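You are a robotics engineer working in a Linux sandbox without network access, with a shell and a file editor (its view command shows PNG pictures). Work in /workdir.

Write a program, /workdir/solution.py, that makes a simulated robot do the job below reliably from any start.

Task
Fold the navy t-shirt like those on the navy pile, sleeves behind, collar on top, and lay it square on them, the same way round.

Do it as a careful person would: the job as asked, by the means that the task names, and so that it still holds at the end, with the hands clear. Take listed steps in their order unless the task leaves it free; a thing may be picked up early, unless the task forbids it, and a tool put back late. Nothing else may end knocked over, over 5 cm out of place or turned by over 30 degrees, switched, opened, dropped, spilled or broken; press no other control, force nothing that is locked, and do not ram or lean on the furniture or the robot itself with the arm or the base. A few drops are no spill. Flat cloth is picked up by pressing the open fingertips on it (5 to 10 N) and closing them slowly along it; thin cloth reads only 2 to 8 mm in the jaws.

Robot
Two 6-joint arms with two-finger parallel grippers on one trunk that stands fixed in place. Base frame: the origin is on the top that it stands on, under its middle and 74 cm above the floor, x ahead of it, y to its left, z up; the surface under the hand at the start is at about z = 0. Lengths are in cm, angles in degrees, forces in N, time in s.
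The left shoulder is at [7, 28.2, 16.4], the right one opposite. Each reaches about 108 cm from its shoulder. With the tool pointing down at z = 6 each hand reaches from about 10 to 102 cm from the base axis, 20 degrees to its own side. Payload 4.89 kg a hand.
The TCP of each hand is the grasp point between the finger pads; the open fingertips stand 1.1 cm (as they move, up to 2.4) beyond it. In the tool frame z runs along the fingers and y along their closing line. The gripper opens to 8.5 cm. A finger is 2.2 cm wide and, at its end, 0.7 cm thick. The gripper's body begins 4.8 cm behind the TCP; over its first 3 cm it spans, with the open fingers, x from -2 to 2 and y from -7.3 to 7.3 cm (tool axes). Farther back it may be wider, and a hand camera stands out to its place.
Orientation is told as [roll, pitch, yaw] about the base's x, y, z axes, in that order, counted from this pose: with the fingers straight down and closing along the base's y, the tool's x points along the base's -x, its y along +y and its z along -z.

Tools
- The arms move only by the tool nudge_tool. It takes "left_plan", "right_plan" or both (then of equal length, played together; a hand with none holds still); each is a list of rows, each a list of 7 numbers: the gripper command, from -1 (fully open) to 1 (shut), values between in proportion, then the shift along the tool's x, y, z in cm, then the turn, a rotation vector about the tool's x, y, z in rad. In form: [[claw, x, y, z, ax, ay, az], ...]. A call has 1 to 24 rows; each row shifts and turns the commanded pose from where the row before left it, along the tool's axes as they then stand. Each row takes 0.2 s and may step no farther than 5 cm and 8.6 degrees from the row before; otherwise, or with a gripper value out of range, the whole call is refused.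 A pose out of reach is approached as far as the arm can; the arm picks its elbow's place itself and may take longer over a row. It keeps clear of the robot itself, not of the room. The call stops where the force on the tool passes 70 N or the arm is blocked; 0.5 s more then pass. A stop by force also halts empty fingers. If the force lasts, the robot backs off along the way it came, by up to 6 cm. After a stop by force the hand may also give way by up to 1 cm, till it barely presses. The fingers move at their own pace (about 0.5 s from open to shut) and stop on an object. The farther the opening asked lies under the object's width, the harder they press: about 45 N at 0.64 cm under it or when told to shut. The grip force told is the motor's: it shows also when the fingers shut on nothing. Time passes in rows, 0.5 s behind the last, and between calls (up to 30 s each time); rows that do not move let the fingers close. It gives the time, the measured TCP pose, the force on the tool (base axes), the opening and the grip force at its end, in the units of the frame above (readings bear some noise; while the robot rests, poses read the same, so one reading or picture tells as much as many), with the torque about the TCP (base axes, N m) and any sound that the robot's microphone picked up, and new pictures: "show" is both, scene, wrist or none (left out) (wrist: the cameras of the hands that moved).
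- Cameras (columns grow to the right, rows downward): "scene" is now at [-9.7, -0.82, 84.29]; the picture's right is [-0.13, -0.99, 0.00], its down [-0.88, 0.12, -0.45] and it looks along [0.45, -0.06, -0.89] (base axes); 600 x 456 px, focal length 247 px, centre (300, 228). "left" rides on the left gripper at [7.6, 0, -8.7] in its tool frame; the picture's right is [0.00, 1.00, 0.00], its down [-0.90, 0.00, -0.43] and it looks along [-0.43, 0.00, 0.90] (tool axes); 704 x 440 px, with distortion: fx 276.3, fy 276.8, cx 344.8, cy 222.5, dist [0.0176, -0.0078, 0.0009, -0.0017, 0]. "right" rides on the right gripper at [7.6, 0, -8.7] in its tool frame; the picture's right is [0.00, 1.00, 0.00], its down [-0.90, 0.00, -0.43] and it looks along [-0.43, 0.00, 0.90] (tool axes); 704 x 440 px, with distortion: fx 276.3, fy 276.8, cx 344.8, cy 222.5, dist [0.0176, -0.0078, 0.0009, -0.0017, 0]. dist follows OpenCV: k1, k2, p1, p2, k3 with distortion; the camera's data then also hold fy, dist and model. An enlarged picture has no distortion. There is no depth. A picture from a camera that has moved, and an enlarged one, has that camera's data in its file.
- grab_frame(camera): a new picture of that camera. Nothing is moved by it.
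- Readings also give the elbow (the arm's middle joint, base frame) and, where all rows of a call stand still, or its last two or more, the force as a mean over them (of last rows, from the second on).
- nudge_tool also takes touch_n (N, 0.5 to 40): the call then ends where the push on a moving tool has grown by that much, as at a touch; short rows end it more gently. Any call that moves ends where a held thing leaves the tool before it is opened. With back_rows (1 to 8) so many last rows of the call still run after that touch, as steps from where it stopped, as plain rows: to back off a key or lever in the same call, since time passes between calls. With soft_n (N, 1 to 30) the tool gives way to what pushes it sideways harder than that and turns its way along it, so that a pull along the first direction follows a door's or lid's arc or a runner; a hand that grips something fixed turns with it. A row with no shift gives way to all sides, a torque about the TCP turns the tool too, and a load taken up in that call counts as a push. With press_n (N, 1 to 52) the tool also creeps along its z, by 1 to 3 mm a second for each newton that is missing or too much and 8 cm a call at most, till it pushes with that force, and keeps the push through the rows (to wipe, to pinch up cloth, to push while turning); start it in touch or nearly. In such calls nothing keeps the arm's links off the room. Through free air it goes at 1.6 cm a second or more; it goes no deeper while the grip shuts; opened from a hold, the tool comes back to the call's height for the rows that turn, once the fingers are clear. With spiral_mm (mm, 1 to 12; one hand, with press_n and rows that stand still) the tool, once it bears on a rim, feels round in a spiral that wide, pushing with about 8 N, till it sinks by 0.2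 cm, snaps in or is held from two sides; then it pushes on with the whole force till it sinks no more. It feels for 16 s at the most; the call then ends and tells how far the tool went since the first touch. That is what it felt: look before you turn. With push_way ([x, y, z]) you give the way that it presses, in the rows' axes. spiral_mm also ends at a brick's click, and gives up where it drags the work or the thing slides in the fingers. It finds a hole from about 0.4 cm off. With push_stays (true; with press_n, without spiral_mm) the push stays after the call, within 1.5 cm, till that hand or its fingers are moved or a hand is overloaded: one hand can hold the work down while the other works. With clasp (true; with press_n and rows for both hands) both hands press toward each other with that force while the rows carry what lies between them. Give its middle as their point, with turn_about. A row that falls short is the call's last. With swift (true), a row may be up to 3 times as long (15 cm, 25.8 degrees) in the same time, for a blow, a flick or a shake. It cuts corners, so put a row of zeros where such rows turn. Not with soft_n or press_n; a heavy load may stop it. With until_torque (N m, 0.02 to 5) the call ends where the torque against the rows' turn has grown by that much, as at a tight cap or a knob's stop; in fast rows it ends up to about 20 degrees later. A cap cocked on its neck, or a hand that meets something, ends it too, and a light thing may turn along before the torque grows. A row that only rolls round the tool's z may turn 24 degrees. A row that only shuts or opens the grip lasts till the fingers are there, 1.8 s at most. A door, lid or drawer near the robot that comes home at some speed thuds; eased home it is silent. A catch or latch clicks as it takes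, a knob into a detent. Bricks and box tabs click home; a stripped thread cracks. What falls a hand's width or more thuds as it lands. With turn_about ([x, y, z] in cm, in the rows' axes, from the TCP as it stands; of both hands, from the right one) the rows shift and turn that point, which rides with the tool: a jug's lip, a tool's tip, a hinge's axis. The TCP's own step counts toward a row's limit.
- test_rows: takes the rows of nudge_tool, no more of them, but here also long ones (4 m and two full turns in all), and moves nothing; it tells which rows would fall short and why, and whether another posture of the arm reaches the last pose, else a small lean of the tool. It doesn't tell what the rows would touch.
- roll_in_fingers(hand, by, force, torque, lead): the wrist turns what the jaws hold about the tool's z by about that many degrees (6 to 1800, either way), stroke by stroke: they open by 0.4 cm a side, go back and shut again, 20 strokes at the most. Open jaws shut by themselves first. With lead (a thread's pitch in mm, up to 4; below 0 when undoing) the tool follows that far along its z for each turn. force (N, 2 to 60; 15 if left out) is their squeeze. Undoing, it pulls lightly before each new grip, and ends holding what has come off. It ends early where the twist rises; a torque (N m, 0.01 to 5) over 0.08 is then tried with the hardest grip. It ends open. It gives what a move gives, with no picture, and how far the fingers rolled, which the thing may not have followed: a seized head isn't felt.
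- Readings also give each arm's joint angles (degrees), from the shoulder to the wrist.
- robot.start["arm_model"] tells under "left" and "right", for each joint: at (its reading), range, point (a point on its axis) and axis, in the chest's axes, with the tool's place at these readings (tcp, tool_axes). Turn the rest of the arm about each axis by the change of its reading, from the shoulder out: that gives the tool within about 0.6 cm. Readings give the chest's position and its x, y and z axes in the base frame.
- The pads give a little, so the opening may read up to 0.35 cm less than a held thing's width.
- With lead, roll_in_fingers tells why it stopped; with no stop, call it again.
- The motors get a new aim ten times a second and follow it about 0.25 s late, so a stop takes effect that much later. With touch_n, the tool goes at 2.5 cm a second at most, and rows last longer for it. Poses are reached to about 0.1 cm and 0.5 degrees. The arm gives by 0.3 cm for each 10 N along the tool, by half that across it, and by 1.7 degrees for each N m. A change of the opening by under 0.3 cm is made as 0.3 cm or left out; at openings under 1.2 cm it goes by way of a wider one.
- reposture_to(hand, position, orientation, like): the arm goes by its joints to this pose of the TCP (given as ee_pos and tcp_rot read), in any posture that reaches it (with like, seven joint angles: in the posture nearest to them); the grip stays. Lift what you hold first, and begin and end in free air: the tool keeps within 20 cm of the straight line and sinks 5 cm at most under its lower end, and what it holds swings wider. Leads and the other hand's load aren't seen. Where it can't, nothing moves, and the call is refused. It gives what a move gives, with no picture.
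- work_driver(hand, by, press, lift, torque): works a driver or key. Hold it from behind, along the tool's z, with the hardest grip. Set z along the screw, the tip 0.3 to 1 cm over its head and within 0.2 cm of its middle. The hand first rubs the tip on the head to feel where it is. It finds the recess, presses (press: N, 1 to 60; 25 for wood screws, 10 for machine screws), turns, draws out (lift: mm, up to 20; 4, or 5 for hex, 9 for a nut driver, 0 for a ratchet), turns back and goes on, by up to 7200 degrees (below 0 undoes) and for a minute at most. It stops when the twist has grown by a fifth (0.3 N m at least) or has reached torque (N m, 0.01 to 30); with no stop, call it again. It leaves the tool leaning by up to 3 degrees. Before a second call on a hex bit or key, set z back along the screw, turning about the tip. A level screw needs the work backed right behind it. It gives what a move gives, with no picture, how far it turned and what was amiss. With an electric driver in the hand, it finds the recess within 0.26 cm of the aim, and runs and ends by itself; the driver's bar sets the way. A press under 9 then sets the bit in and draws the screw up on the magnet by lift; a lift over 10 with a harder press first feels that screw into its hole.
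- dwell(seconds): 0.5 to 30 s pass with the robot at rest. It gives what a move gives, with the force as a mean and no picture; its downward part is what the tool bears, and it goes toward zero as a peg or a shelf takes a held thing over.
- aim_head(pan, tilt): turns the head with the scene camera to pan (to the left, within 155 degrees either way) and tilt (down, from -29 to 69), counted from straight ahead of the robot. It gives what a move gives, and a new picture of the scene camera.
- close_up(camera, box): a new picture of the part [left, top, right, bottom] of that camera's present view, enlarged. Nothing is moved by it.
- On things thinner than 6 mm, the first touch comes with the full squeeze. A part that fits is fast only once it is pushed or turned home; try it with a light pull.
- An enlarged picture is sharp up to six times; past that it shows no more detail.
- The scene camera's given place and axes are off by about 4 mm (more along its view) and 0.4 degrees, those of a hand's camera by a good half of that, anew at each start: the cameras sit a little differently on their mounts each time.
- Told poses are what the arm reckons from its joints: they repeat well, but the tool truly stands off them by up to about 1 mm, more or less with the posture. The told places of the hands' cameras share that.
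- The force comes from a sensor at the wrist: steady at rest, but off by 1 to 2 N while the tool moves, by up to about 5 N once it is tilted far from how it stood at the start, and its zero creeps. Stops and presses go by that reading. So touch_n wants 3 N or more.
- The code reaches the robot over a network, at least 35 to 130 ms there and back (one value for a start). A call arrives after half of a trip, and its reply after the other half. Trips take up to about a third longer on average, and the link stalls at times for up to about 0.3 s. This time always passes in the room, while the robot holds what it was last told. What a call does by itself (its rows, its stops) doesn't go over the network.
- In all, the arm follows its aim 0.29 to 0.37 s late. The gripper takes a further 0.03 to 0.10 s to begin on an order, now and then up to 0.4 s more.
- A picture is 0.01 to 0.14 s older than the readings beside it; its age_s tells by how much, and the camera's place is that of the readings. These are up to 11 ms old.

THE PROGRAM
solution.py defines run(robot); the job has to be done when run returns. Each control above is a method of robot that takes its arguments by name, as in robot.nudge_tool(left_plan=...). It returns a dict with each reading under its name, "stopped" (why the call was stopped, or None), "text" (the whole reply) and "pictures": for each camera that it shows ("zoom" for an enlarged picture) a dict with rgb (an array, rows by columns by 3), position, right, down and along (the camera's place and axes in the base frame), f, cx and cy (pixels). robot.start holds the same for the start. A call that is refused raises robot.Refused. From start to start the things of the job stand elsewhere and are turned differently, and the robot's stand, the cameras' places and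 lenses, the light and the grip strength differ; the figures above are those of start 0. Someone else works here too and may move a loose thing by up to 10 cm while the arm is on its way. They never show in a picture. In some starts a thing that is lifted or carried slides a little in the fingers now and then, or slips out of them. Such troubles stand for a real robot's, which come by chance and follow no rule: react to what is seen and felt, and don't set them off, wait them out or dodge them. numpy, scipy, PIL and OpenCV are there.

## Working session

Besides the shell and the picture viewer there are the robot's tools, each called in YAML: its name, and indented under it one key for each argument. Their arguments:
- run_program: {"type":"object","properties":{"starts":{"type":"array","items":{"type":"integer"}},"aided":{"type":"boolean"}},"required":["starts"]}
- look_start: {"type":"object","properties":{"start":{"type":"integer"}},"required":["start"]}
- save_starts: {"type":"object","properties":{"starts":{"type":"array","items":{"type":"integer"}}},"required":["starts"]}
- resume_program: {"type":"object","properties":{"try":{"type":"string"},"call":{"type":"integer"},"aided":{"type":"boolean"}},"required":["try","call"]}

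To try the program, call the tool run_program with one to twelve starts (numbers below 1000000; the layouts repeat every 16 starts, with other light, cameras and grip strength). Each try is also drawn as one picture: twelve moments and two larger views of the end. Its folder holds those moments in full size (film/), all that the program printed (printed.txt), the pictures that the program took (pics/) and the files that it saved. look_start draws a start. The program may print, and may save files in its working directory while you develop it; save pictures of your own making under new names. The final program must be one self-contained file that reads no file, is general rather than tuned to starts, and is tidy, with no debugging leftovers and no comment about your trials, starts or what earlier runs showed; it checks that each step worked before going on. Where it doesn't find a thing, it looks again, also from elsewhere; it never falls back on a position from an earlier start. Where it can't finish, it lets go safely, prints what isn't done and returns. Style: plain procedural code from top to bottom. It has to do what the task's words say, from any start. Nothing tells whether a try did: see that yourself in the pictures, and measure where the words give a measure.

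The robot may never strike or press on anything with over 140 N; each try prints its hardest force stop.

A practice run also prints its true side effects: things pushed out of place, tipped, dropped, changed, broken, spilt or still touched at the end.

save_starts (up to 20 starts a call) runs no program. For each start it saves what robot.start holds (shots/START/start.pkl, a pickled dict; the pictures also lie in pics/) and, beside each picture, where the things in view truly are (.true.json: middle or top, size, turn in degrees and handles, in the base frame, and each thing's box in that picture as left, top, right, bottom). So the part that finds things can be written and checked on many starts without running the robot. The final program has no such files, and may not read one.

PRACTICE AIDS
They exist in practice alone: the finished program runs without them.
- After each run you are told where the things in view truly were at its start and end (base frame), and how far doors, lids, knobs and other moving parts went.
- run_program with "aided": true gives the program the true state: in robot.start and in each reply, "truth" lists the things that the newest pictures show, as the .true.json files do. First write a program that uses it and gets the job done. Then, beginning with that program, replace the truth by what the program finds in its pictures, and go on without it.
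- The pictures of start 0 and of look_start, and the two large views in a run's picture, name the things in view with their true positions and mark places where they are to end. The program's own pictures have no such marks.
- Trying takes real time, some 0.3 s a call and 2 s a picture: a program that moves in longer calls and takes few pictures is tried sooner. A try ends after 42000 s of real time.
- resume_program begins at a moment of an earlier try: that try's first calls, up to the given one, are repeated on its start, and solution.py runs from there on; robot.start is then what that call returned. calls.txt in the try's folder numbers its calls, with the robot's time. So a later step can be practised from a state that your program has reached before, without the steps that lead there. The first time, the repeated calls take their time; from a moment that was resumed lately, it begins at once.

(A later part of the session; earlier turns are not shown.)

View /workdir/work/m0.png

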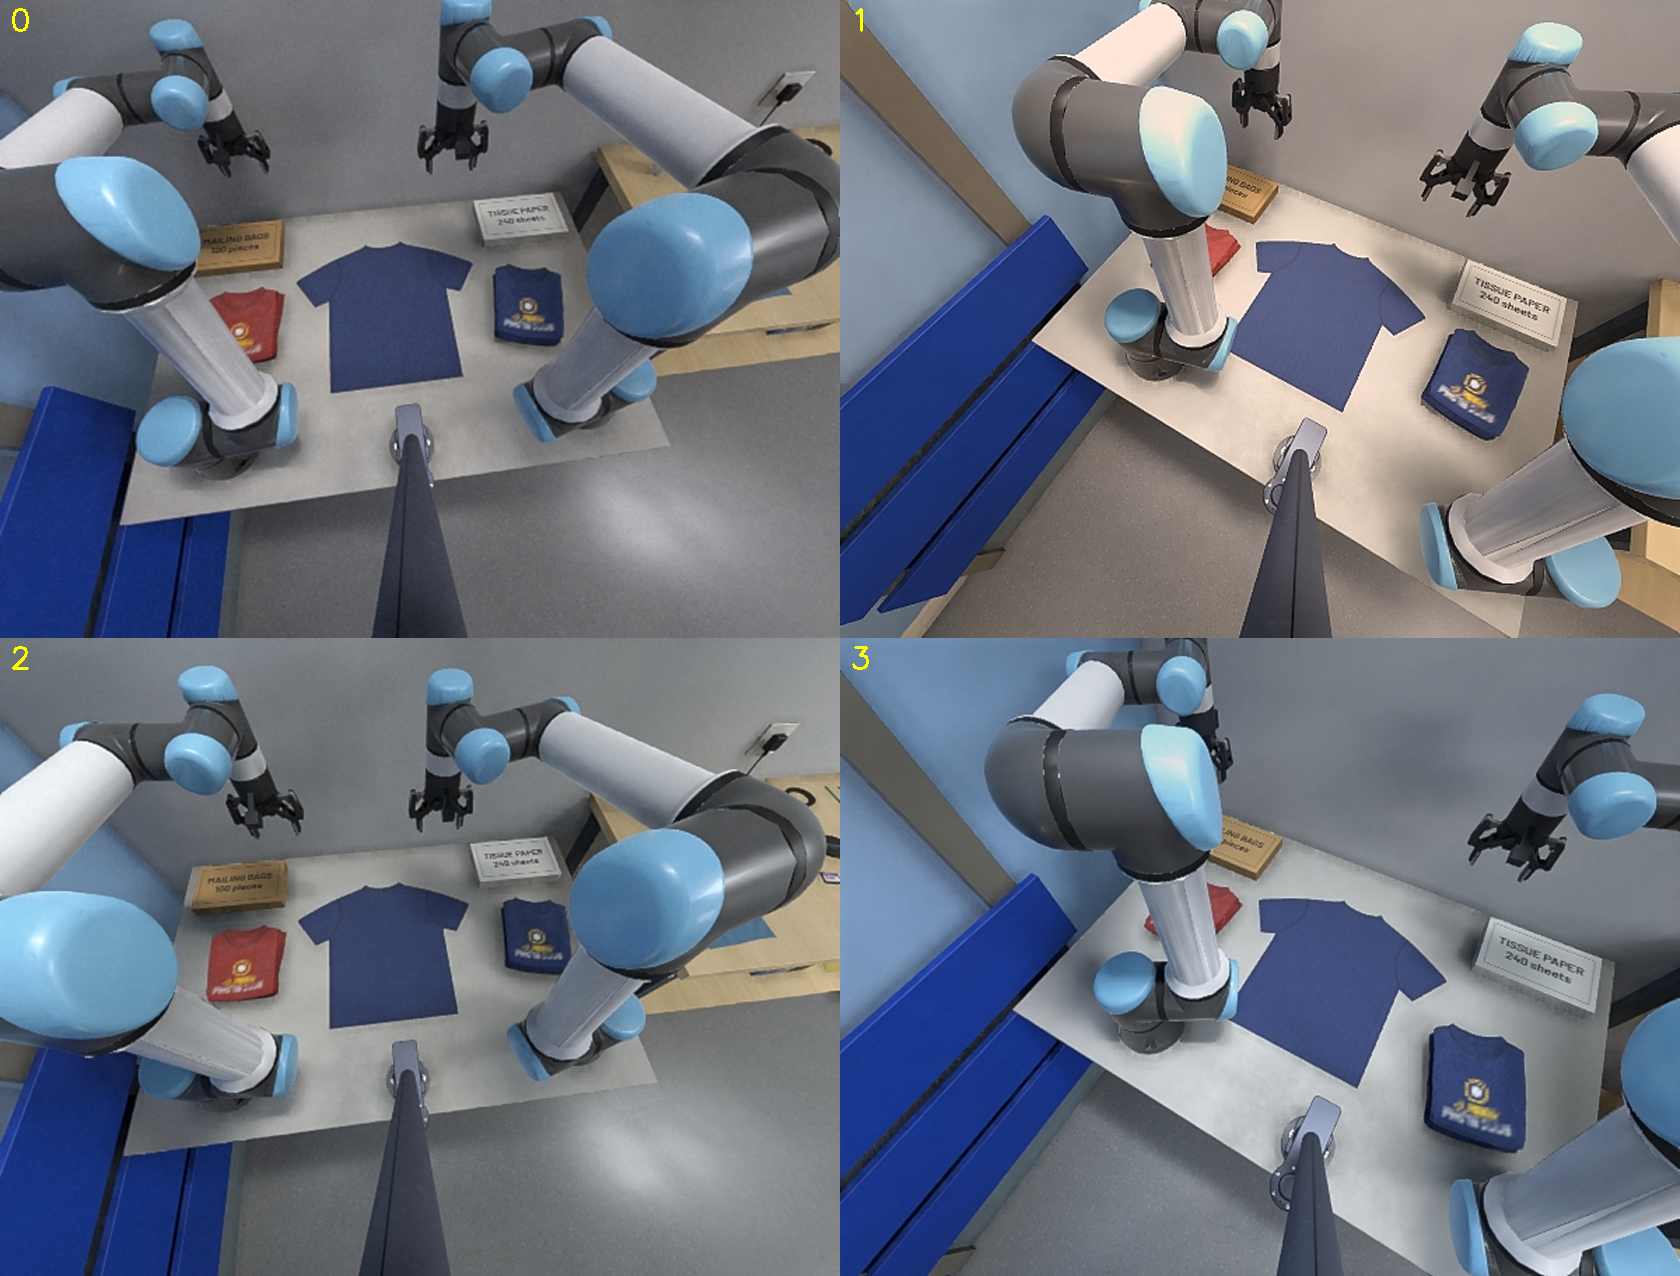

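View /workdir/work/m1.png

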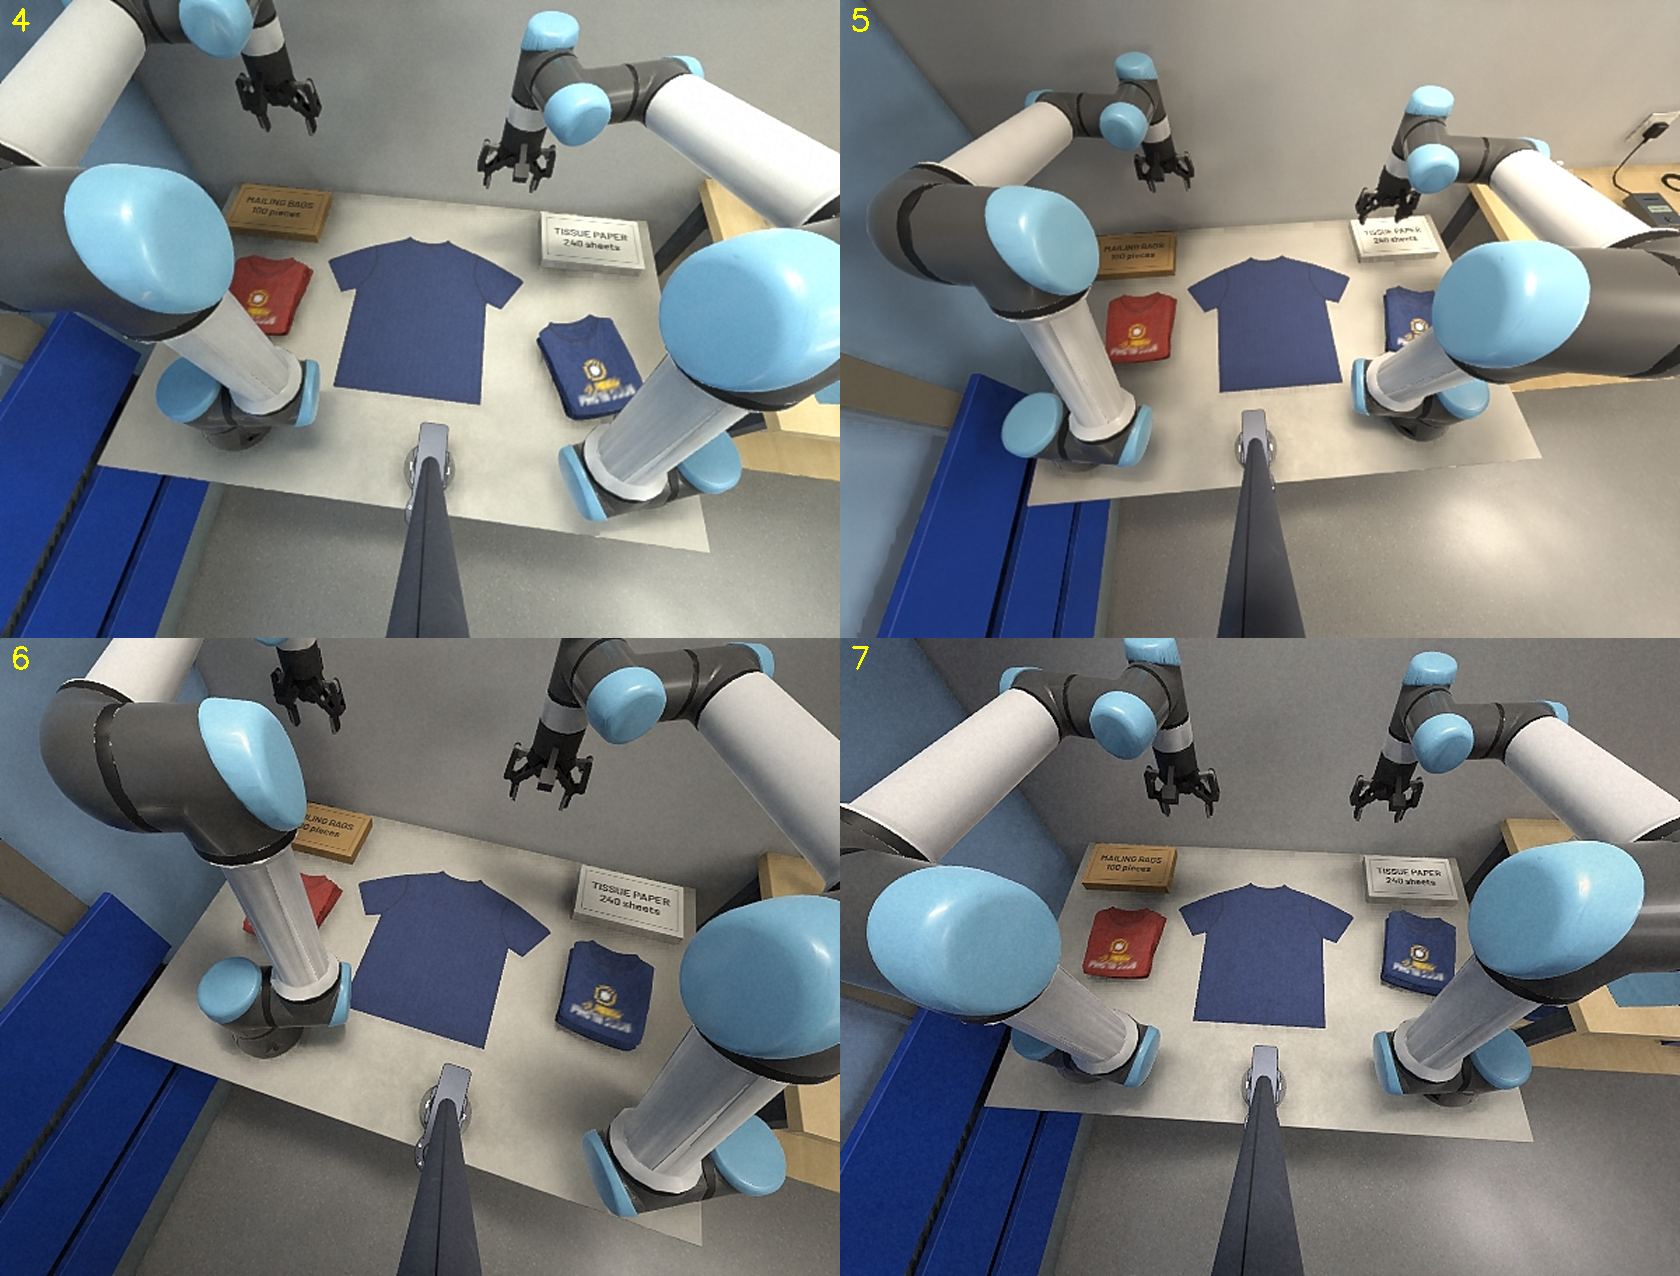

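View /workdir/work/m2.png

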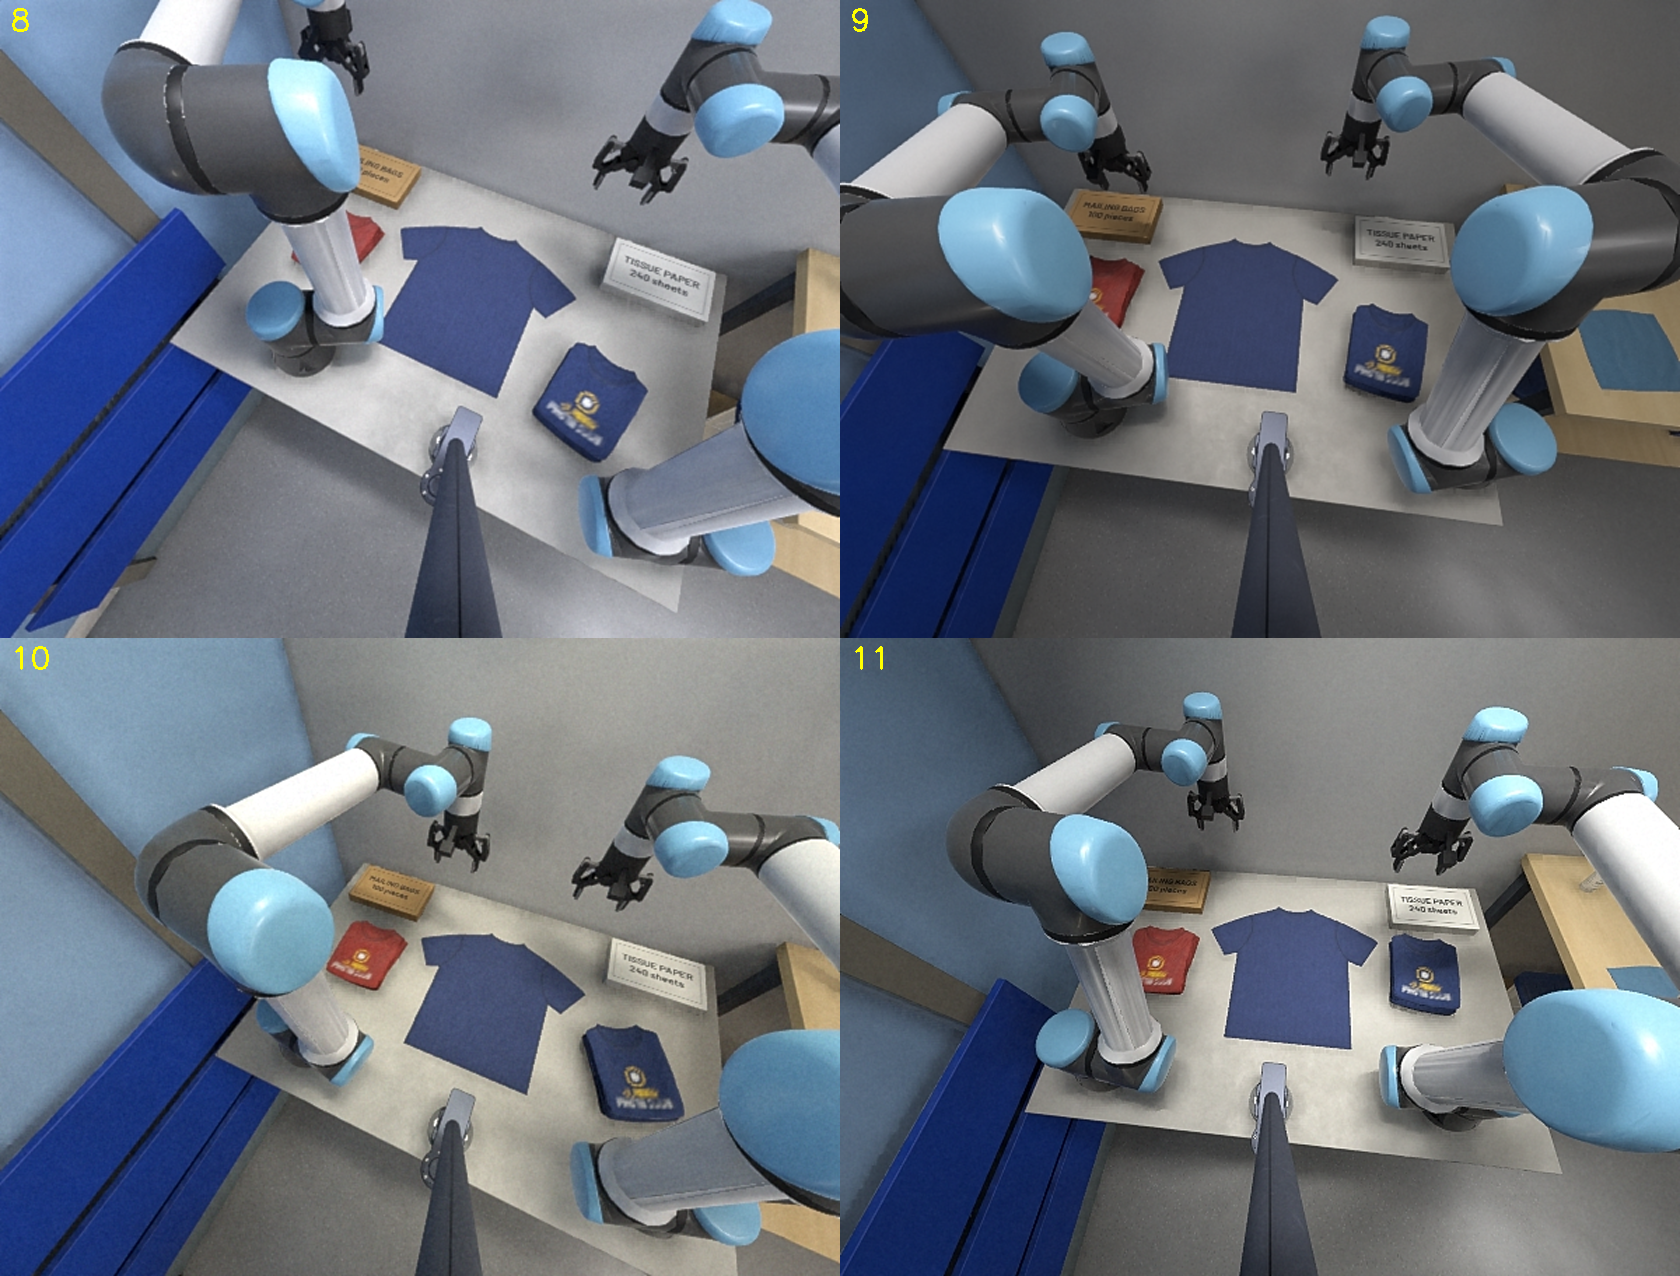

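View /workdir/work/m3.png

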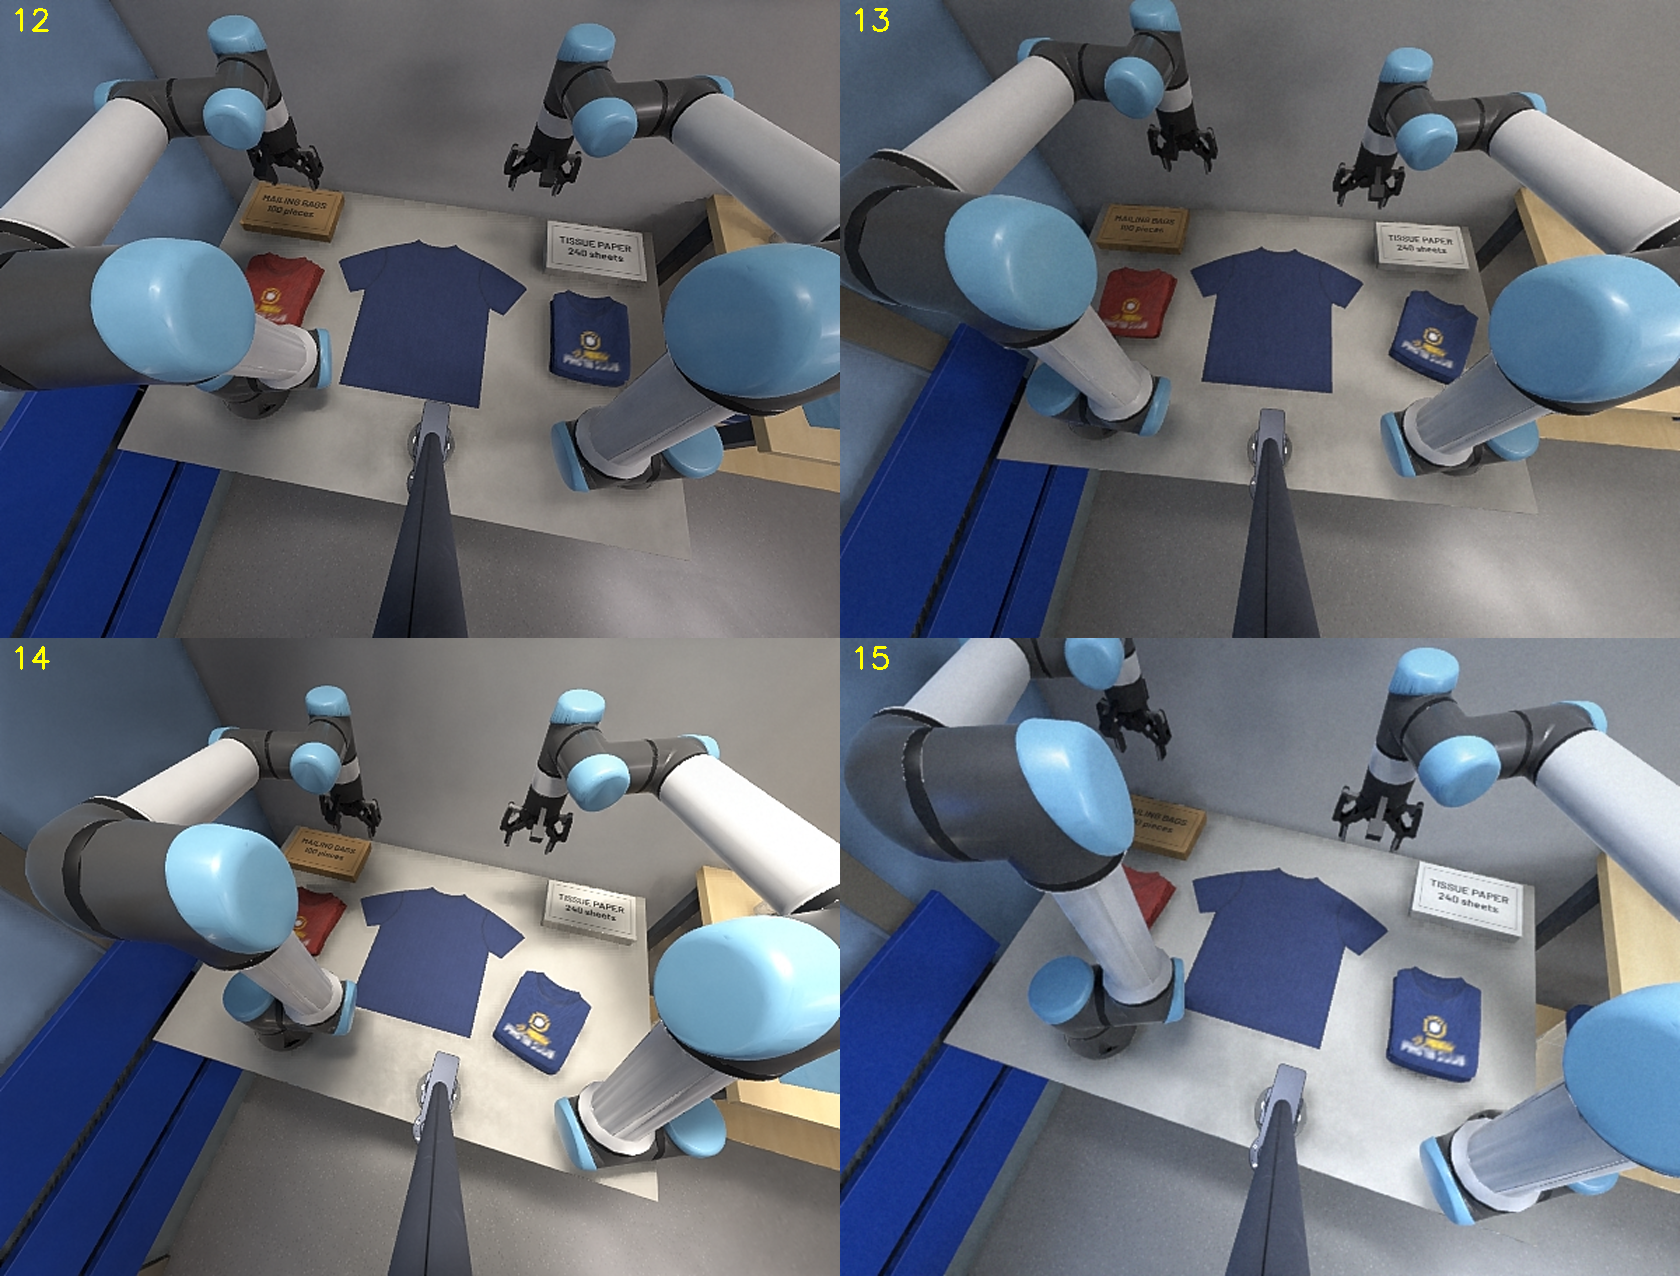

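```bash
cd /workdir; cat > work/tr.py <<'E'
import json,pickle
for s in range(16):
    t=json.load(open(f'shots/{s}/pics/000_scene.true.json'))['things']
    d=pickle.load(open(f'shots/{s}/start.pkl','rb'))
    print('==',s,d['left_ee_pos'],d['right_ee_pos'],d['head pan, tilt'],d['pictures']['scene']['position'],d['pictures']['scene']['f'])
    for x in sorted(t,key=lambda x:(x['name'],x['centre'][2])):
        if 'corners' in x: print('  ',x['name'],x['centre'],x['own_corners'],x['neck'])
        else: print('  ',x['name'],x['centre'],x['size'],x['yaw'])
E
python3 work/tr.py
```

```text
== 0 [67.51, 33.2, 24.18] [53.84, -15.73, 31.3] [-7.5, 63.1] [-9.7  -0.82 84.29] 247.1
   folded navy t-shirt [32.4, -35.9, 1.0] [18.9, 22.9, 2.1] -106.0
   folded navy t-shirt [32.0, -35.4, 3.1] [18.9, 22.9, 2.1] -103.0
   folded navy t-shirt [32.2, -34.9, 5.2] [18.9, 22.9, 2.1] -105.0
   folded red t-shirt [36.9, 40.1, 1.0] [18.9, 22.9, 2.1] -91.0
   folded red t-shirt [36.5, 40.8, 3.1] [18.9, 22.9, 2.1] -89.0
   mailing bags pack [62.5, 45.0, 1.8] [26.0, 16.0, 3.5] -90.0
   navy t-shirt [38.1, 2.0, 0.2] [[15.0, -14.7, 0.2], [15.0, 18.6, 0.2], [49.6, 27.2, 0.3], [49.6, -23.2, 0.3]] [58.4, 2.0, 0.2]
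   tissue paper pack [62.5, -41.0, 1.8] [26.0, 16.0, 3.5] -90.0
== 1 [60.05, 42.63, 28.69] [55.98, -3.92, 30.39] [28.8, 62.9] [-10.41   3.08  84.32] 254.7
   folded navy t-shirt [36.8, -29.6, 1.0] [18.9, 22.9, 2.1] -98.0
   folded navy t-shirt [36.3, -28.8, 3.1] [18.9, 22.9, 2.1] -95.0
   folded navy t-shirt [36.5, -28.4, 5.2] [18.9, 22.9, 2.1] -96.0
   folded red t-shirt [36.9, 50.1, 1.0] [18.9, 22.9, 2.1] -91.0
   folded red t-shirt [36.5, 50.8, 3.1] [18.9, 22.9, 2.1] -89.0
   mailing bags pack [62.5, 55.0, 1.8] [26.0, 16.0, 3.5] -90.0
   navy t-shirt [38.1, 12.0, 0.2] [[15.0, -4.7, 0.2], [15.0, 28.6, 0.2], [49.6, 37.2, 0.3], [49.6, -13.2, 0.3]] [58.4, 12.0, 0.2]
   tissue paper pack [62.5, -31.0, 1.8] [26.0, 16.0, 3.5] -90.0
== 2 [54.67, 23.99, 28.45] [54.32, -14.0, 26.64] [-7.0, 63.0] [-9.68 -0.77 84.3 ] 237.0
   folded navy t-shirt [34.8, -40.7, 1.0] [18.9, 22.9, 2.1] -103.0
   folded navy t-shirt [34.4, -40.2, 3.1] [18.9, 22.9, 2.1] -101.0
   folded navy t-shirt [34.6, -39.6, 5.2] [18.9, 22.9, 2.1] -102.0
   folded red t-shirt [36.9, 40.1, 1.0] [18.9, 22.9, 2.1] -91.0
   folded red t-shirt [36.5, 40.8, 3.1] [18.9, 22.9, 2.1] -89.0
   mailing bags pack [62.5, 45.0, 1.8] [26.0, 16.0, 3.5] -90.0
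   navy t-shirt [38.1, 2.0, 0.2] [[15.0, -14.7, 0.2], [15.0, 18.6, 0.2], [49.6, 27.2, 0.3], [49.6, -23.2, 0.3]] [58.4, 2.0, 0.2]
   tissue paper pack [62.5, -41.0, 1.8] [26.0, 16.0, 3.5] -90.0
== 3 [56.63, 56.5, 28.13] [59.37, -10.03, 27.64] [29.1, 59.8] [-10.09   3.28  84.67] 278.9
   folded navy t-shirt [27.3, -24.2, 1.0] [18.9, 22.9, 2.1] -80.0
   folded navy t-shirt [26.6, -23.9, 3.1] [18.9, 22.9, 2.1] -77.0
   folded navy t-shirt [26.6, -24.3, 5.2] [18.9, 22.9, 2.1] -78.0
   folded red t-shirt [36.9, 50.1, 1.0] [18.9, 22.9, 2.1] -91.0
   folded red t-shirt [36.5, 50.8, 3.1] [18.9, 22.9, 2.1] -89.0
   mailing bags pack [62.5, 55.0, 1.8] [26.0, 16.0, 3.5] -90.0
   navy t-shirt [38.1, 12.0, 0.2] [[15.0, -4.7, 0.2], [15.0, 28.6, 0.2], [49.6, 37.2, 0.3], [49.6, -13.2, 0.3]] [58.4, 12.0, 0.2]
   tissue paper pack [62.5, -31.0, 1.8] [26.0, 16.0, 3.5] -90.0
== 4 [56.39, 35.58, 34.14] [55.21, -10.0, 26.03] [7.1, 62.3] [-9.6   0.8  84.38] 274.9
   folded navy t-shirt [27.3, -32.8, 1.0] [18.9, 22.9, 2.1] -72.0
   folded navy t-shirt [26.5, -32.7, 3.1] [18.9, 22.9, 2.1] -70.0
   folded navy t-shirt [26.6, -32.5, 5.2] [18.9, 22.9, 2.1] -71.0
   folded red t-shirt [36.9, 45.1, 1.0] [18.9, 22.9, 2.1] -91.0
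   folded red t-shirt [36.5, 45.8, 3.1] [18.9, 22.9, 2.1] -89.0
   mailing bags pack [62.5, 50.0, 1.8] [26.0, 16.0, 3.5] -90.0
   navy t-shirt [38.1, 7.0, 0.2] [[15.0, -9.7, 0.2], [15.0, 23.6, 0.2], [49.6, 32.2, 0.3], [49.6, -18.2, 0.3]] [58.4, 7.0, 0.2]
   tissue paper pack [62.5, -36.0, 1.8] [26.0, 16.0, 3.5] -90.0
== 5 [66.79, 18.32, 24.15] [50.43, -36.38, 23.54] [-5.0, 61.7] [-9.5  -0.57 84.45] 230.0
   folded navy t-shirt [29.9, -49.1, 1.0] [18.9, 22.9, 2.1] -106.0
   folded navy t-shirt [29.4, -48.6, 3.1] [18.9, 22.9, 2.1] -103.0
   folded navy t-shirt [29.7, -48.2, 5.2] [18.9, 22.9, 2.1] -105.0
   folded red t-shirt [36.9, 30.1, 1.0] [18.9, 22.9, 2.1] -91.0
   folded red t-shirt [36.5, 30.8, 3.1] [18.9, 22.9, 2.1] -89.0
   mailing bags pack [62.5, 35.0, 1.8] [26.0, 16.0, 3.5] -90.0
   navy t-shirt [38.1, -8.0, 0.2] [[15.0, -24.7, 0.2], [15.0, 8.6, 0.2], [49.6, 17.2, 0.3], [49.6, -33.2, 0.3]] [58.4, -8.0, 0.2]
   tissue paper pack [62.5, -51.0, 1.8] [26.0, 16.0, 3.5] -90.0
== 6 [63.41, 48.77, 33.35] [56.13, -1.15, 32.06] [17.5, 62.6] [-9.88  1.93 84.35] 277.8
   folded navy t-shirt [34.9, -27.3, 3.1] [18.9, 22.9, 2.1] -94.0
   folded navy t-shirt [35.1, -27.0, 5.2] [18.9, 22.9, 2.1] -95.0
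   folded red t-shirt [36.9, 50.1, 1.0] [18.9, 22.9, 2.1] -91.0
   folded red t-shirt [36.5, 50.8, 3.1] [18.9, 22.9, 2.1] -89.0
   mailing bags pack [62.5, 55.0, 1.8] [26.0, 16.0, 3.5] -90.0
   navy t-shirt [38.1, 12.0, 0.2] [[15.0, -4.7, 0.2], [15.0, 28.6, 0.2], [49.6, 37.2, 0.3], [49.6, -13.2, 0.3]] [58.4, 12.0, 0.2]
   tissue paper pack [62.5, -31.0, 1.8] [26.0, 16.0, 3.5] -90.0
== 7 [52.5, 19.76, 32.44] [58.59, -23.55, 28.12] [3.3, 62.4] [-9.57  0.37 84.37] 243.5
   folded navy t-shirt [37.4, -40.6, 1.0] [18.9, 22.9, 2.1] -104.0
   folded navy t-shirt [37.0, -40.1, 3.1] [18.9, 22.9, 2.1] -101.0
   folded navy t-shirt [37.2, -39.5, 5.2] [18.9, 22.9, 2.1] -102.0
   folded red t-shirt [36.9, 40.1, 1.0] [18.9, 22.9, 2.1] -91.0
   folded red t-shirt [36.5, 40.8, 3.1] [18.9, 22.9, 2.1] -89.0
   mailing bags pack [62.5, 45.0, 1.8] [26.0, 16.0, 3.5] -90.0
   navy t-shirt [38.1, 2.0, 0.2] [[15.0, -14.7, 0.2], [15.0, 18.6, 0.2], [49.6, 27.2, 0.3], [49.6, -23.2, 0.3]] [58.4, 2.0, 0.2]
   tissue paper pack [62.5, -41.0, 1.8] [26.0, 16.0, 3.5] -90.0
== 8 [55.29, 54.79, 33.47] [55.32, -9.09, 30.3] [26.3, 64.4] [-10.44   2.74  84.16] 260.8
   folded navy t-shirt [23.3, -23.3, 3.1] [18.9, 22.9, 2.1] -103.0
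   folded navy t-shirt [23.5, -22.7, 5.2] [18.9, 22.9, 2.1] -104.0
   folded red t-shirt [36.9, 50.1, 1.0] [18.9, 22.9, 2.1] -91.0
   folded red t-shirt [36.5, 50.8, 3.1] [18.9, 22.9, 2.1] -89.0
   mailing bags pack [62.5, 55.0, 1.8] [26.0, 16.0, 3.5] -90.0
   navy t-shirt [38.1, 12.0, 0.2] [[15.0, -4.7, 0.2], [15.0, 28.6, 0.2], [49.6, 37.2, 0.3], [49.6, -13.2, 0.3]] [58.4, 12.0, 0.2]
   tissue paper pack [62.5, -31.0, 1.8] [26.0, 16.0, 3.5] -90.0
== 9 [52.18, 40.95, 24.35] [63.05, -11.43, 24.77] [7.1, 62.6] [-9.63  0.8  84.35] 255.2
   folded navy t-shirt [27.5, -25.9, 3.1] [18.9, 22.9, 2.1] -99.0
   folded navy t-shirt [27.7, -25.3, 5.2] [18.9, 22.9, 2.1] -100.0
   folded red t-shirt [36.9, 50.1, 1.0] [18.9, 22.9, 2.1] -91.0
   folded red t-shirt [36.5, 50.8, 3.1] [18.9, 22.9, 2.1] -89.0
   mailing bags pack [62.5, 55.0, 1.8] [26.0, 16.0, 3.5] -90.0
   navy t-shirt [38.1, 12.0, 0.2] [[15.0, -4.7, 0.2], [15.0, 28.6, 0.2], [49.6, 37.2, 0.3], [49.6, -13.2, 0.3]] [58.4, 12.0, 0.2]
   tissue paper pack [62.5, -31.0, 1.8] [26.0, 16.0, 3.5] -90.0
== 10 [52.36, 20.06, 31.18] [54.34, -13.95, 30.26] [23.6, 56.7] [-9.5   2.84 85.05] 233.1
   folded navy t-shirt [30.6, -35.8, 1.0] [18.9, 22.9, 2.1] -70.0
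   folded navy t-shirt [29.8, -35.7, 3.1] [18.9, 22.9, 2.1] -68.0
   folded navy t-shirt [29.9, -35.4, 5.2] [18.9, 22.9, 2.1] -69.0
   folded red t-shirt [36.9, 40.1, 1.0] [18.9, 22.9, 2.1] -91.0
   folded red t-shirt [36.5, 40.8, 3.1] [18.9, 22.9, 2.1] -89.0
   mailing bags pack [62.5, 45.0, 1.8] [26.0, 16.0, 3.5] -90.0
   navy t-shirt [38.1, 2.0, 0.2] [[15.0, -14.7, 0.2], [15.0, 18.6, 0.2], [49.6, 27.2, 0.3], [49.6, -23.2, 0.3]] [58.4, 2.0, 0.2]
   tissue paper pack [62.5, -41.0, 1.8] [26.0, 16.0, 3.5] -90.0
== 11 [66.02, 20.63, 25.53] [48.4, -28.41, 31.87] [5.7, 59.8] [-9.29  0.67 84.67] 233.3
   folded navy t-shirt [38.6, -40.7, 1.0] [18.9, 22.9, 2.1] -98.0
   folded navy t-shirt [38.1, -39.9, 3.1] [18.9, 22.9, 2.1] -95.0
   folded navy t-shirt [38.3, -39.4, 5.2] [18.9, 22.9, 2.1] -96.0
   folded red t-shirt [36.9, 35.1, 1.0] [18.9, 22.9, 2.1] -91.0
   folded red t-shirt [36.5, 35.8, 3.1] [18.9, 22.9, 2.1] -89.0
   mailing bags pack [62.5, 40.0, 1.8] [26.0, 16.0, 3.5] -90.0
   navy t-shirt [38.1, -3.0, 0.2] [[15.0, -19.7, 0.2], [15.0, 13.6, 0.2], [49.6, 22.2, 0.3], [49.6, -28.2, 0.3]] [58.4, -3.0, 0.2]
   tissue paper pack [62.5, -46.0, 1.8] [26.0, 16.0, 3.5] -90.0
== 12 [46.29, 38.63, 25.55] [54.45, -13.5, 25.1] [10.1, 64.5] [-9.92  1.09 84.14] 261.1
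   folded navy t-shirt [31.8, -34.1, 1.0] [18.9, 22.9, 2.1] -92.0
   folded navy t-shirt [31.4, -33.4, 3.1] [18.9, 22.9, 2.1] -90.0
   folded navy t-shirt [31.4, -33.4, 5.2] [18.9, 22.9, 2.1] -91.0
   folded red t-shirt [31.9, 45.1, 1.0] [18.9, 22.9, 2.1] -91.0
   folded red t-shirt [31.5, 45.8, 3.1] [18.9, 22.9, 2.1] -89.0
   mailing bags pack [57.5, 50.0, 1.8] [26.0, 16.0, 3.5] -90.0
   navy t-shirt [33.1, 7.0, 0.2] [[10.0, -9.7, 0.2], [10.0, 23.6, 0.2], [44.6, 32.2, 0.3], [44.6, -18.2, 0.3]] [53.4, 7.0, 0.2]
   tissue paper pack [57.5, -36.0, 1.8] [26.0, 16.0, 3.5] -90.0
== 13 [56.99, 24.3, 30.61] [53.61, -16.78, 26.61] [5.2, 62.4] [-9.58  0.59 84.37] 243.1
   folded navy t-shirt [32.7, -40.8, 1.0] [18.9, 22.9, 2.1] -115.0
   folded navy t-shirt [32.4, -40.3, 3.1] [18.9, 22.9, 2.1] -112.0
   folded navy t-shirt [32.7, -40.5, 5.2] [18.9, 22.9, 2.1] -113.0
   folded red t-shirt [36.9, 40.1, 1.0] [18.9, 22.9, 2.1] -91.0
   folded red t-shirt [36.5, 40.8, 3.1] [18.9, 22.9, 2.1] -89.0
   mailing bags pack [62.5, 45.0, 1.8] [26.0, 16.0, 3.5] -90.0
   navy t-shirt [38.1, 2.0, 0.2] [[15.0, -14.7, 0.2], [15.0, 18.6, 0.2], [49.6, 27.2, 0.3], [49.6, -23.2, 0.3]] [58.4, 2.0, 0.2]
   tissue paper pack [62.5, -41.0, 1.8] [26.0, 16.0, 3.5] -90.0
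== 14 [52.42, 36.85, 24.72] [55.76, -6.17, 27.85] [16.0, 62.0] [-9.76  1.79 84.42] 236.7
   folded navy t-shirt [23.9, -20.7, 3.1] [18.9, 22.9, 2.1] -108.0
   folded navy t-shirt [24.2, -20.6, 5.2] [18.9, 22.9, 2.1] -109.0
   folded red t-shirt [36.9, 50.1, 1.0] [18.9, 22.9, 2.1] -91.0
   folded red t-shirt [36.5, 50.8, 3.1] [18.9, 22.9, 2.1] -89.0
   mailing bags pack [62.5, 55.0, 1.8] [26.0, 16.0, 3.5] -90.0
   navy t-shirt [38.1, 12.0, 0.2] [[15.0, -4.7, 0.2], [15.0, 28.6, 0.2], [49.6, 37.2, 0.3], [49.6, -13.2, 0.3]] [58.4, 12.0, 0.2]
   tissue paper pack [62.5, -31.0, 1.8] [26.0, 16.0, 3.5] -90.0
== 15 [58.48, 49.2, 28.86] [47.42, -2.13, 29.46] [17.3, 62.6] [-9.81  1.92 84.23] 287.0
   folded navy t-shirt [28.0, -26.5, 1.0] [18.9, 22.9, 2.1] -90.0
   folded navy t-shirt [27.5, -25.7, 3.1] [18.9, 22.9, 2.1] -88.0
   folded navy t-shirt [27.4, -25.9, 5.2] [18.9, 22.9, 2.1] -89.0
   folded red t-shirt [36.9, 50.1, 1.0] [18.9, 22.9, 2.1] -91.0
   folded red t-shirt [36.5, 50.8, 3.1] [18.9, 22.9, 2.1] -89.0
   mailing bags pack [62.5, 55.0, 1.8] [26.0, 16.0, 3.5] -90.0
   navy t-shirt [38.1, 12.0, 0.2] [[15.0, -4.7, 0.2], [15.0, 28.6, 0.2], [49.6, 37.2, 0.3], [49.6, -13.2, 0.3]] [58.4, 12.0, 0.2]
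   tissue paper pack [62.5, -31.0, 1.8] [26.0, 16.0, 3.5] -90.0
```

```bash
cd /workdir; cat > work/lib.py <<'E'
import time
import numpy as np
import cv2
from scipy.spatial.transform import Rotation as Rot

DOWN = np.diag([-1.0, 1.0, -1.0])
HANDS = ("left", "right")
S = {}

def ori(yaw=0.0, pitch=0.0, roll=0.0):
    return Rot.from_euler("xyz", [roll, pitch, yaw], degrees=True).as_matrix() @ DOWN

def note(r):
    S["last"] = r
    return r

def pose(h):
    r = S["last"]
    ro, pi, ya = r[h + "_tcp_rot"]
    return np.array(r[h + "_ee_pos"], float), ori(ya, pi, ro)

def claw(width):
    return float(np.clip(1 - 2 * width / 8.5, -1, 1))

def brief(tag=""):
    r = S["last"]
    print(f"[{tag}] t={r['clock']} real={time.time()-S['t0']:.0f} stop={r['stopped']}")
    for h in HANDS:
        print("    ", h, r[h+"_ee_pos"], r[h+"_tcp_rot"], "F", r[h+"_wrist_force"], "w", r[h+"_gripper_width"], r[h+"_gripper_force"], "q", r.get(h+"_joint angles"))

def begin(robot):
    S["robot"] = robot
    S["t0"] = time.time()
    note(robot.start)
    S["claw"] = {h: (1.0 if robot.start[h+"_gripper_width"] < 1.2 else claw(robot.start[h+"_gripper_width"])) for h in HANDS}

def play(paths, **kw):
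    """paths: hand -> list of (p, R, claw)"""
    n = max(len(v) for v in paths.values())
    for i in range(0, n, 24):
        args = {}
        for h, path in paths.items():
            path = path + [path[-1]] * (n - len(path))
            p, R = pose(h) if i == 0 else path[i - 1][:2]
            rows = []
            for q, Q, c in path[i:i + 24]:
                rows.append([float(c)] + [float(v) for v in R.T @ (q - p)] + [float(v) for v in Rot.from_matrix(R.T @ Q).as_rotvec()])
                p, R = q, Q
                S["claw"][h] = c
            args[h + "_plan"] = rows
        r = note(S["robot"].nudge_tool(**args, **kw))
        if r["stopped"]:
            break
    return r

def go(step=4.5, turn=8.0, **kw):
    """left=[(p,R,[width]),...]: straight legs, both hands in step"""
    legs = {h: kw.pop(h) for h in HANDS if h in kw}
    cur = {h: pose(h) for h in legs}
    cl = dict(S["claw"])
    paths = {h: [] for h in legs}
    for k in range(max(len(v) for v in legs.values())):
        tg = {}
        n = 1
        for h, v in legs.items():
            w = v[min(k, len(v) - 1)]
            q = np.array(w[0], float) if w[0] is not None else cur[h][0]
            Q = w[1] if len(w) > 1 and w[1] is not None else cur[h][1]
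            if len(w) > 2:
                cl[h] = claw(w[2])
            rv = Rot.from_matrix(cur[h][1].T @ Q).as_rotvec()
            tg[h] = (q, Q, rv)
            n = max(n, int(np.ceil(np.linalg.norm(q - cur[h][0]) / step)), int(np.ceil(np.degrees(np.linalg.norm(rv)) / turn)))
        for h, (q, Q, rv) in tg.items():
            p, R = cur[h]
            for i in range(1, n + 1):
                paths[h].append((p + (q - p) * i / n, R @ Rot.from_rotvec(rv * i / n).as_matrix(), cl[h]))
            cur[h] = (q, Q)
    return play(paths, **kw)
E
cat > work/e1.py <<'E'
def run(robot):
    begin(robot)
    print(robot.start["truth"] if "truth" in robot.start else None)
    go(right=[([40,-35,25], ori(0))], left=[([50,30,30],ori(0))], show="both")
    brief("over pile")
    r = robot.close_up(camera="scene", box=[190,150,420,300])
    print(r["text"], {k:v for k,v in r["pictures"]["zoom"].items() if k!="rgb"})
    # pinch test at right hem corner with left, right sleeve with right
    go(right=[([46,-18,12], ori(0), 4.0)], left=[([18,15,12],ori(0),4.0)], show="both")
    brief("above")
    go(right=[([46,-18,3.5],)], left=[([18,15,3.5],)])
    brief("near")
    r=go(right=[([46,-18,0],)], step=0.3, touch_n=4)
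    brief("touch"); print(r["text"])
    r=go(left=[([18,15,0],)], step=0.3, touch_n=4)
    brief("touch"); print(r["text"])
    ws=[3.5,3,2.5,2,1.5,1,0.5,0,0,0]
    r=note(robot.nudge_tool(left_plan=[[claw(4),0,0,0,0,0,0]]*3+[[claw(w),0,0,0,0,0,0] for w in ws], right_plan=[[claw(4),0,0,0,0,0,0]]*3+[[claw(w),0,0,0,0,0,0] for w in ws], press_n=7, show="both"))
    S["claw"]={"left":1,"right":1}
    brief("pinch"); print(r["text"])
    r=go(right=[([46,-17,7],)], left=[([18,14,7],)], step=2, show="both")
    brief("lift"); print(r["text"])
    robot.close_up(camera="scene", box=[190,150,420,300])
E
cat work/lib.py work/e1.py > solution.py
```

```text
(no output)
```

run_program:
  starts: [0]
  aided: true

```text
start 0: the program ran to its end; ended at 20 s after 9 calls; force stops 0; side effects: club tee is still touched; picture: runs/002_start0/film.png
truly, at the start (base frame, cm): navy t-shirt middle [38.1, 2.0, 0.2], its own corners (two of the hem, then the upper outer ends) [[15.0, -14.7, 0.2], [15.0, 18.6, 0.2], [49.6, 27.2, 0.3], [49.6, -23.2, 0.3]], the middle of its top edge [58.4, 2.0, 0.2], 100% lying open; mailing bags pack middle [62.5, 45.0, 1.8], turned -90.0 degrees; folded red t-shirt middle [36.5, 40.8, 3.1], turned -89.0 degrees; folded navy t-shirt middle [32.2, -34.9, 5.2], turned -105.0 degrees; folded red t-shirt middle [36.9, 40.1, 1.0], turned -91.0 degrees; tissue paper pack middle [62.5, -41.0, 1.8], turned -90.0 degrees; folded navy t-shirt middle [32.0, -35.4, 3.1], turned -103.0 degrees; folded navy t-shirt middle [32.4, -35.9, 1.0], turned -106.0 degrees
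truly, at the end (base frame, cm): navy t-shirt middle [37.8, 1.5, 1.2], its own corners (two of the hem, then the upper outer ends) [[15.6, -12.9, 0.8], [15.0, 15.2, 2.3], [49.1, 25.8, 0.2], [48.7, -19.5, 1.4]], the middle of its top edge [57.5, 0.4, 0.2], 94% lying open; folded navy t-shirt middle [32.2, -34.9, 5.2], turned -105.0 degrees; folded navy t-shirt middle [32.0, -35.4, 3.1], turned -103.0 degrees; folded navy t-shirt middle [32.4, -35.9, 1.0], turned -106.0 degrees; tissue paper pack middle [62.5, -41.0, 1.8], turned -90.0 degrees; folded red t-shirt middle [36.5, 40.8, 3.1], turned -89.0 degrees; folded red t-shirt middle [36.9, 40.1, 1.0], turned -91.0 degrees
.5, 63.1]
stopped in row 6 (left hand): the force on the tool changed by as much as was asked; the commanded pose now lies on the row's line, as far along as the tool got
[pinch] t=18.4 real=598 stop=None
     left [18.07, 14.93, 2.65] [-0.1, -0.2, 0.1] F [1.3, -1.9, 7.6] w 0.44 10.8 q [39.1, -9.4, 0.0, 152.9, 143.8, 90.0, 39.2]
     right [46.05, -17.98, 2.65] [0.1, -0.1, 0.0] F [-1.1, 0.2, 7.1] w 0.39 7.6 q [14.3, 14.1, 0.0, 127.6, 141.9, 89.9, 14.2]
clock: 18.4
left_ee_pos: [18.07, 14.93, 2.65]
left_tcp_rot: [-0.1, -0.2, 0.1]
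left_wrist_force: [1.3, -1.9, 7.6]
left_mean force: [0.84, -0.88, 7.13]
left_torque: [-0.13, 0.04, 0.01]
left_gripper_width: 0.44
left_gripper_force: 10.8
left_joint angles: [39.1, -9.4, 0.0, 152.9, 143.8, 90.0, 39.2]
left_elbow: [0.2, 45.8, 58.3]
right_ee_pos: [46.05, -17.98, 2.65]
right_tcp_rot: [0.1, -0.1, 0.0]
right_wrist_force: [-1.1, 0.2, 7.1]
right_mean force: [-1.53, 0.83, 6.97]
right_torque: [-0.01, 0.09, 0.01]
right_gripper_width: 0.39
right_gripper_force: 7.6
right_joint angles: [14.3, 14.1, 0.0, 127.6, 141.9, 89.9, 14.2]
right_elbow: [15.91, -38.8, 57.58]
left joints allow a turn about the tool's z of: [210.0, -130.0]
right joints allow a turn about the tool's z of: [160.0, -190.0]
chest position: [-0.01, 0.01, 16.4]
chest axes: [[1.0, 0.0, 0.0001], [0.0, 1.0, 0.0], [-0.0001, 0.0, 1.0]]
head pan, tilt: [-7.5, 63.1]
[lift] t=19.7 real=662 stop=None
     left [17.98, 14.07, 6.72] [0.1, -0.1, 0.1] F [-0.2, 0.4, -0.6] w 0.44 10.2 q [40.8, -16.0, 0.0, 148.2, 132.2, 90.1, 40.8]
     right [46.02, -17.0, 6.73] [0.1, -0.2, 0.0] F [-0.8, 0.6, 0.1] w 0.39 6.8 q [15.5, 9.7, 0.0, 124.7, 134.5, 90.0, 15.5]
clock: 19.7
left_ee_pos: [17.98, 14.07, 6.72]
left_tcp_rot: [0.1, -0.1, 0.1]
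left_wrist_force: [-0.2, 0.4, -0.6]
left_torque: [-0.13, -0.08, -0.01]
left_gripper_width: 0.44
left_gripper_force: 10.2
left_joint angles: [40.8, -16.0, 0.0, 148.2, 132.2, 90.1, 40.8]
left_elbow: [-3.31, 49.1, 57.29]
right_ee_pos: [46.02, -17.0, 6.73]
right_tcp_rot: [0.1, -0.2, 0.0]
right_wrist_force: [-0.8, 0.6, 0.1]
right_torque: [-0.02, -0.04, -0.01]
right_gripper_width: 0.39
right_gripper_force: 6.8
right_joint angles: [15.5, 9.7, 0.0, 124.7, 134.5, 90.0, 15.5]
right_elbow: [12.69, -39.39, 58.31]
left joints allow a turn about the tool's z of: [210.0, -130.0]
right joints allow a turn about the tool's z of: [160.0, -190.0]
chest position: [-0.01, 0.01, 16.4]
chest axes: [[1.0, 0.0, 0.0], [0.0, 1.0, 0.0], [0.0, 0.0, 1.0]]
head pan, tilt: [-7.5, 63.1]
```

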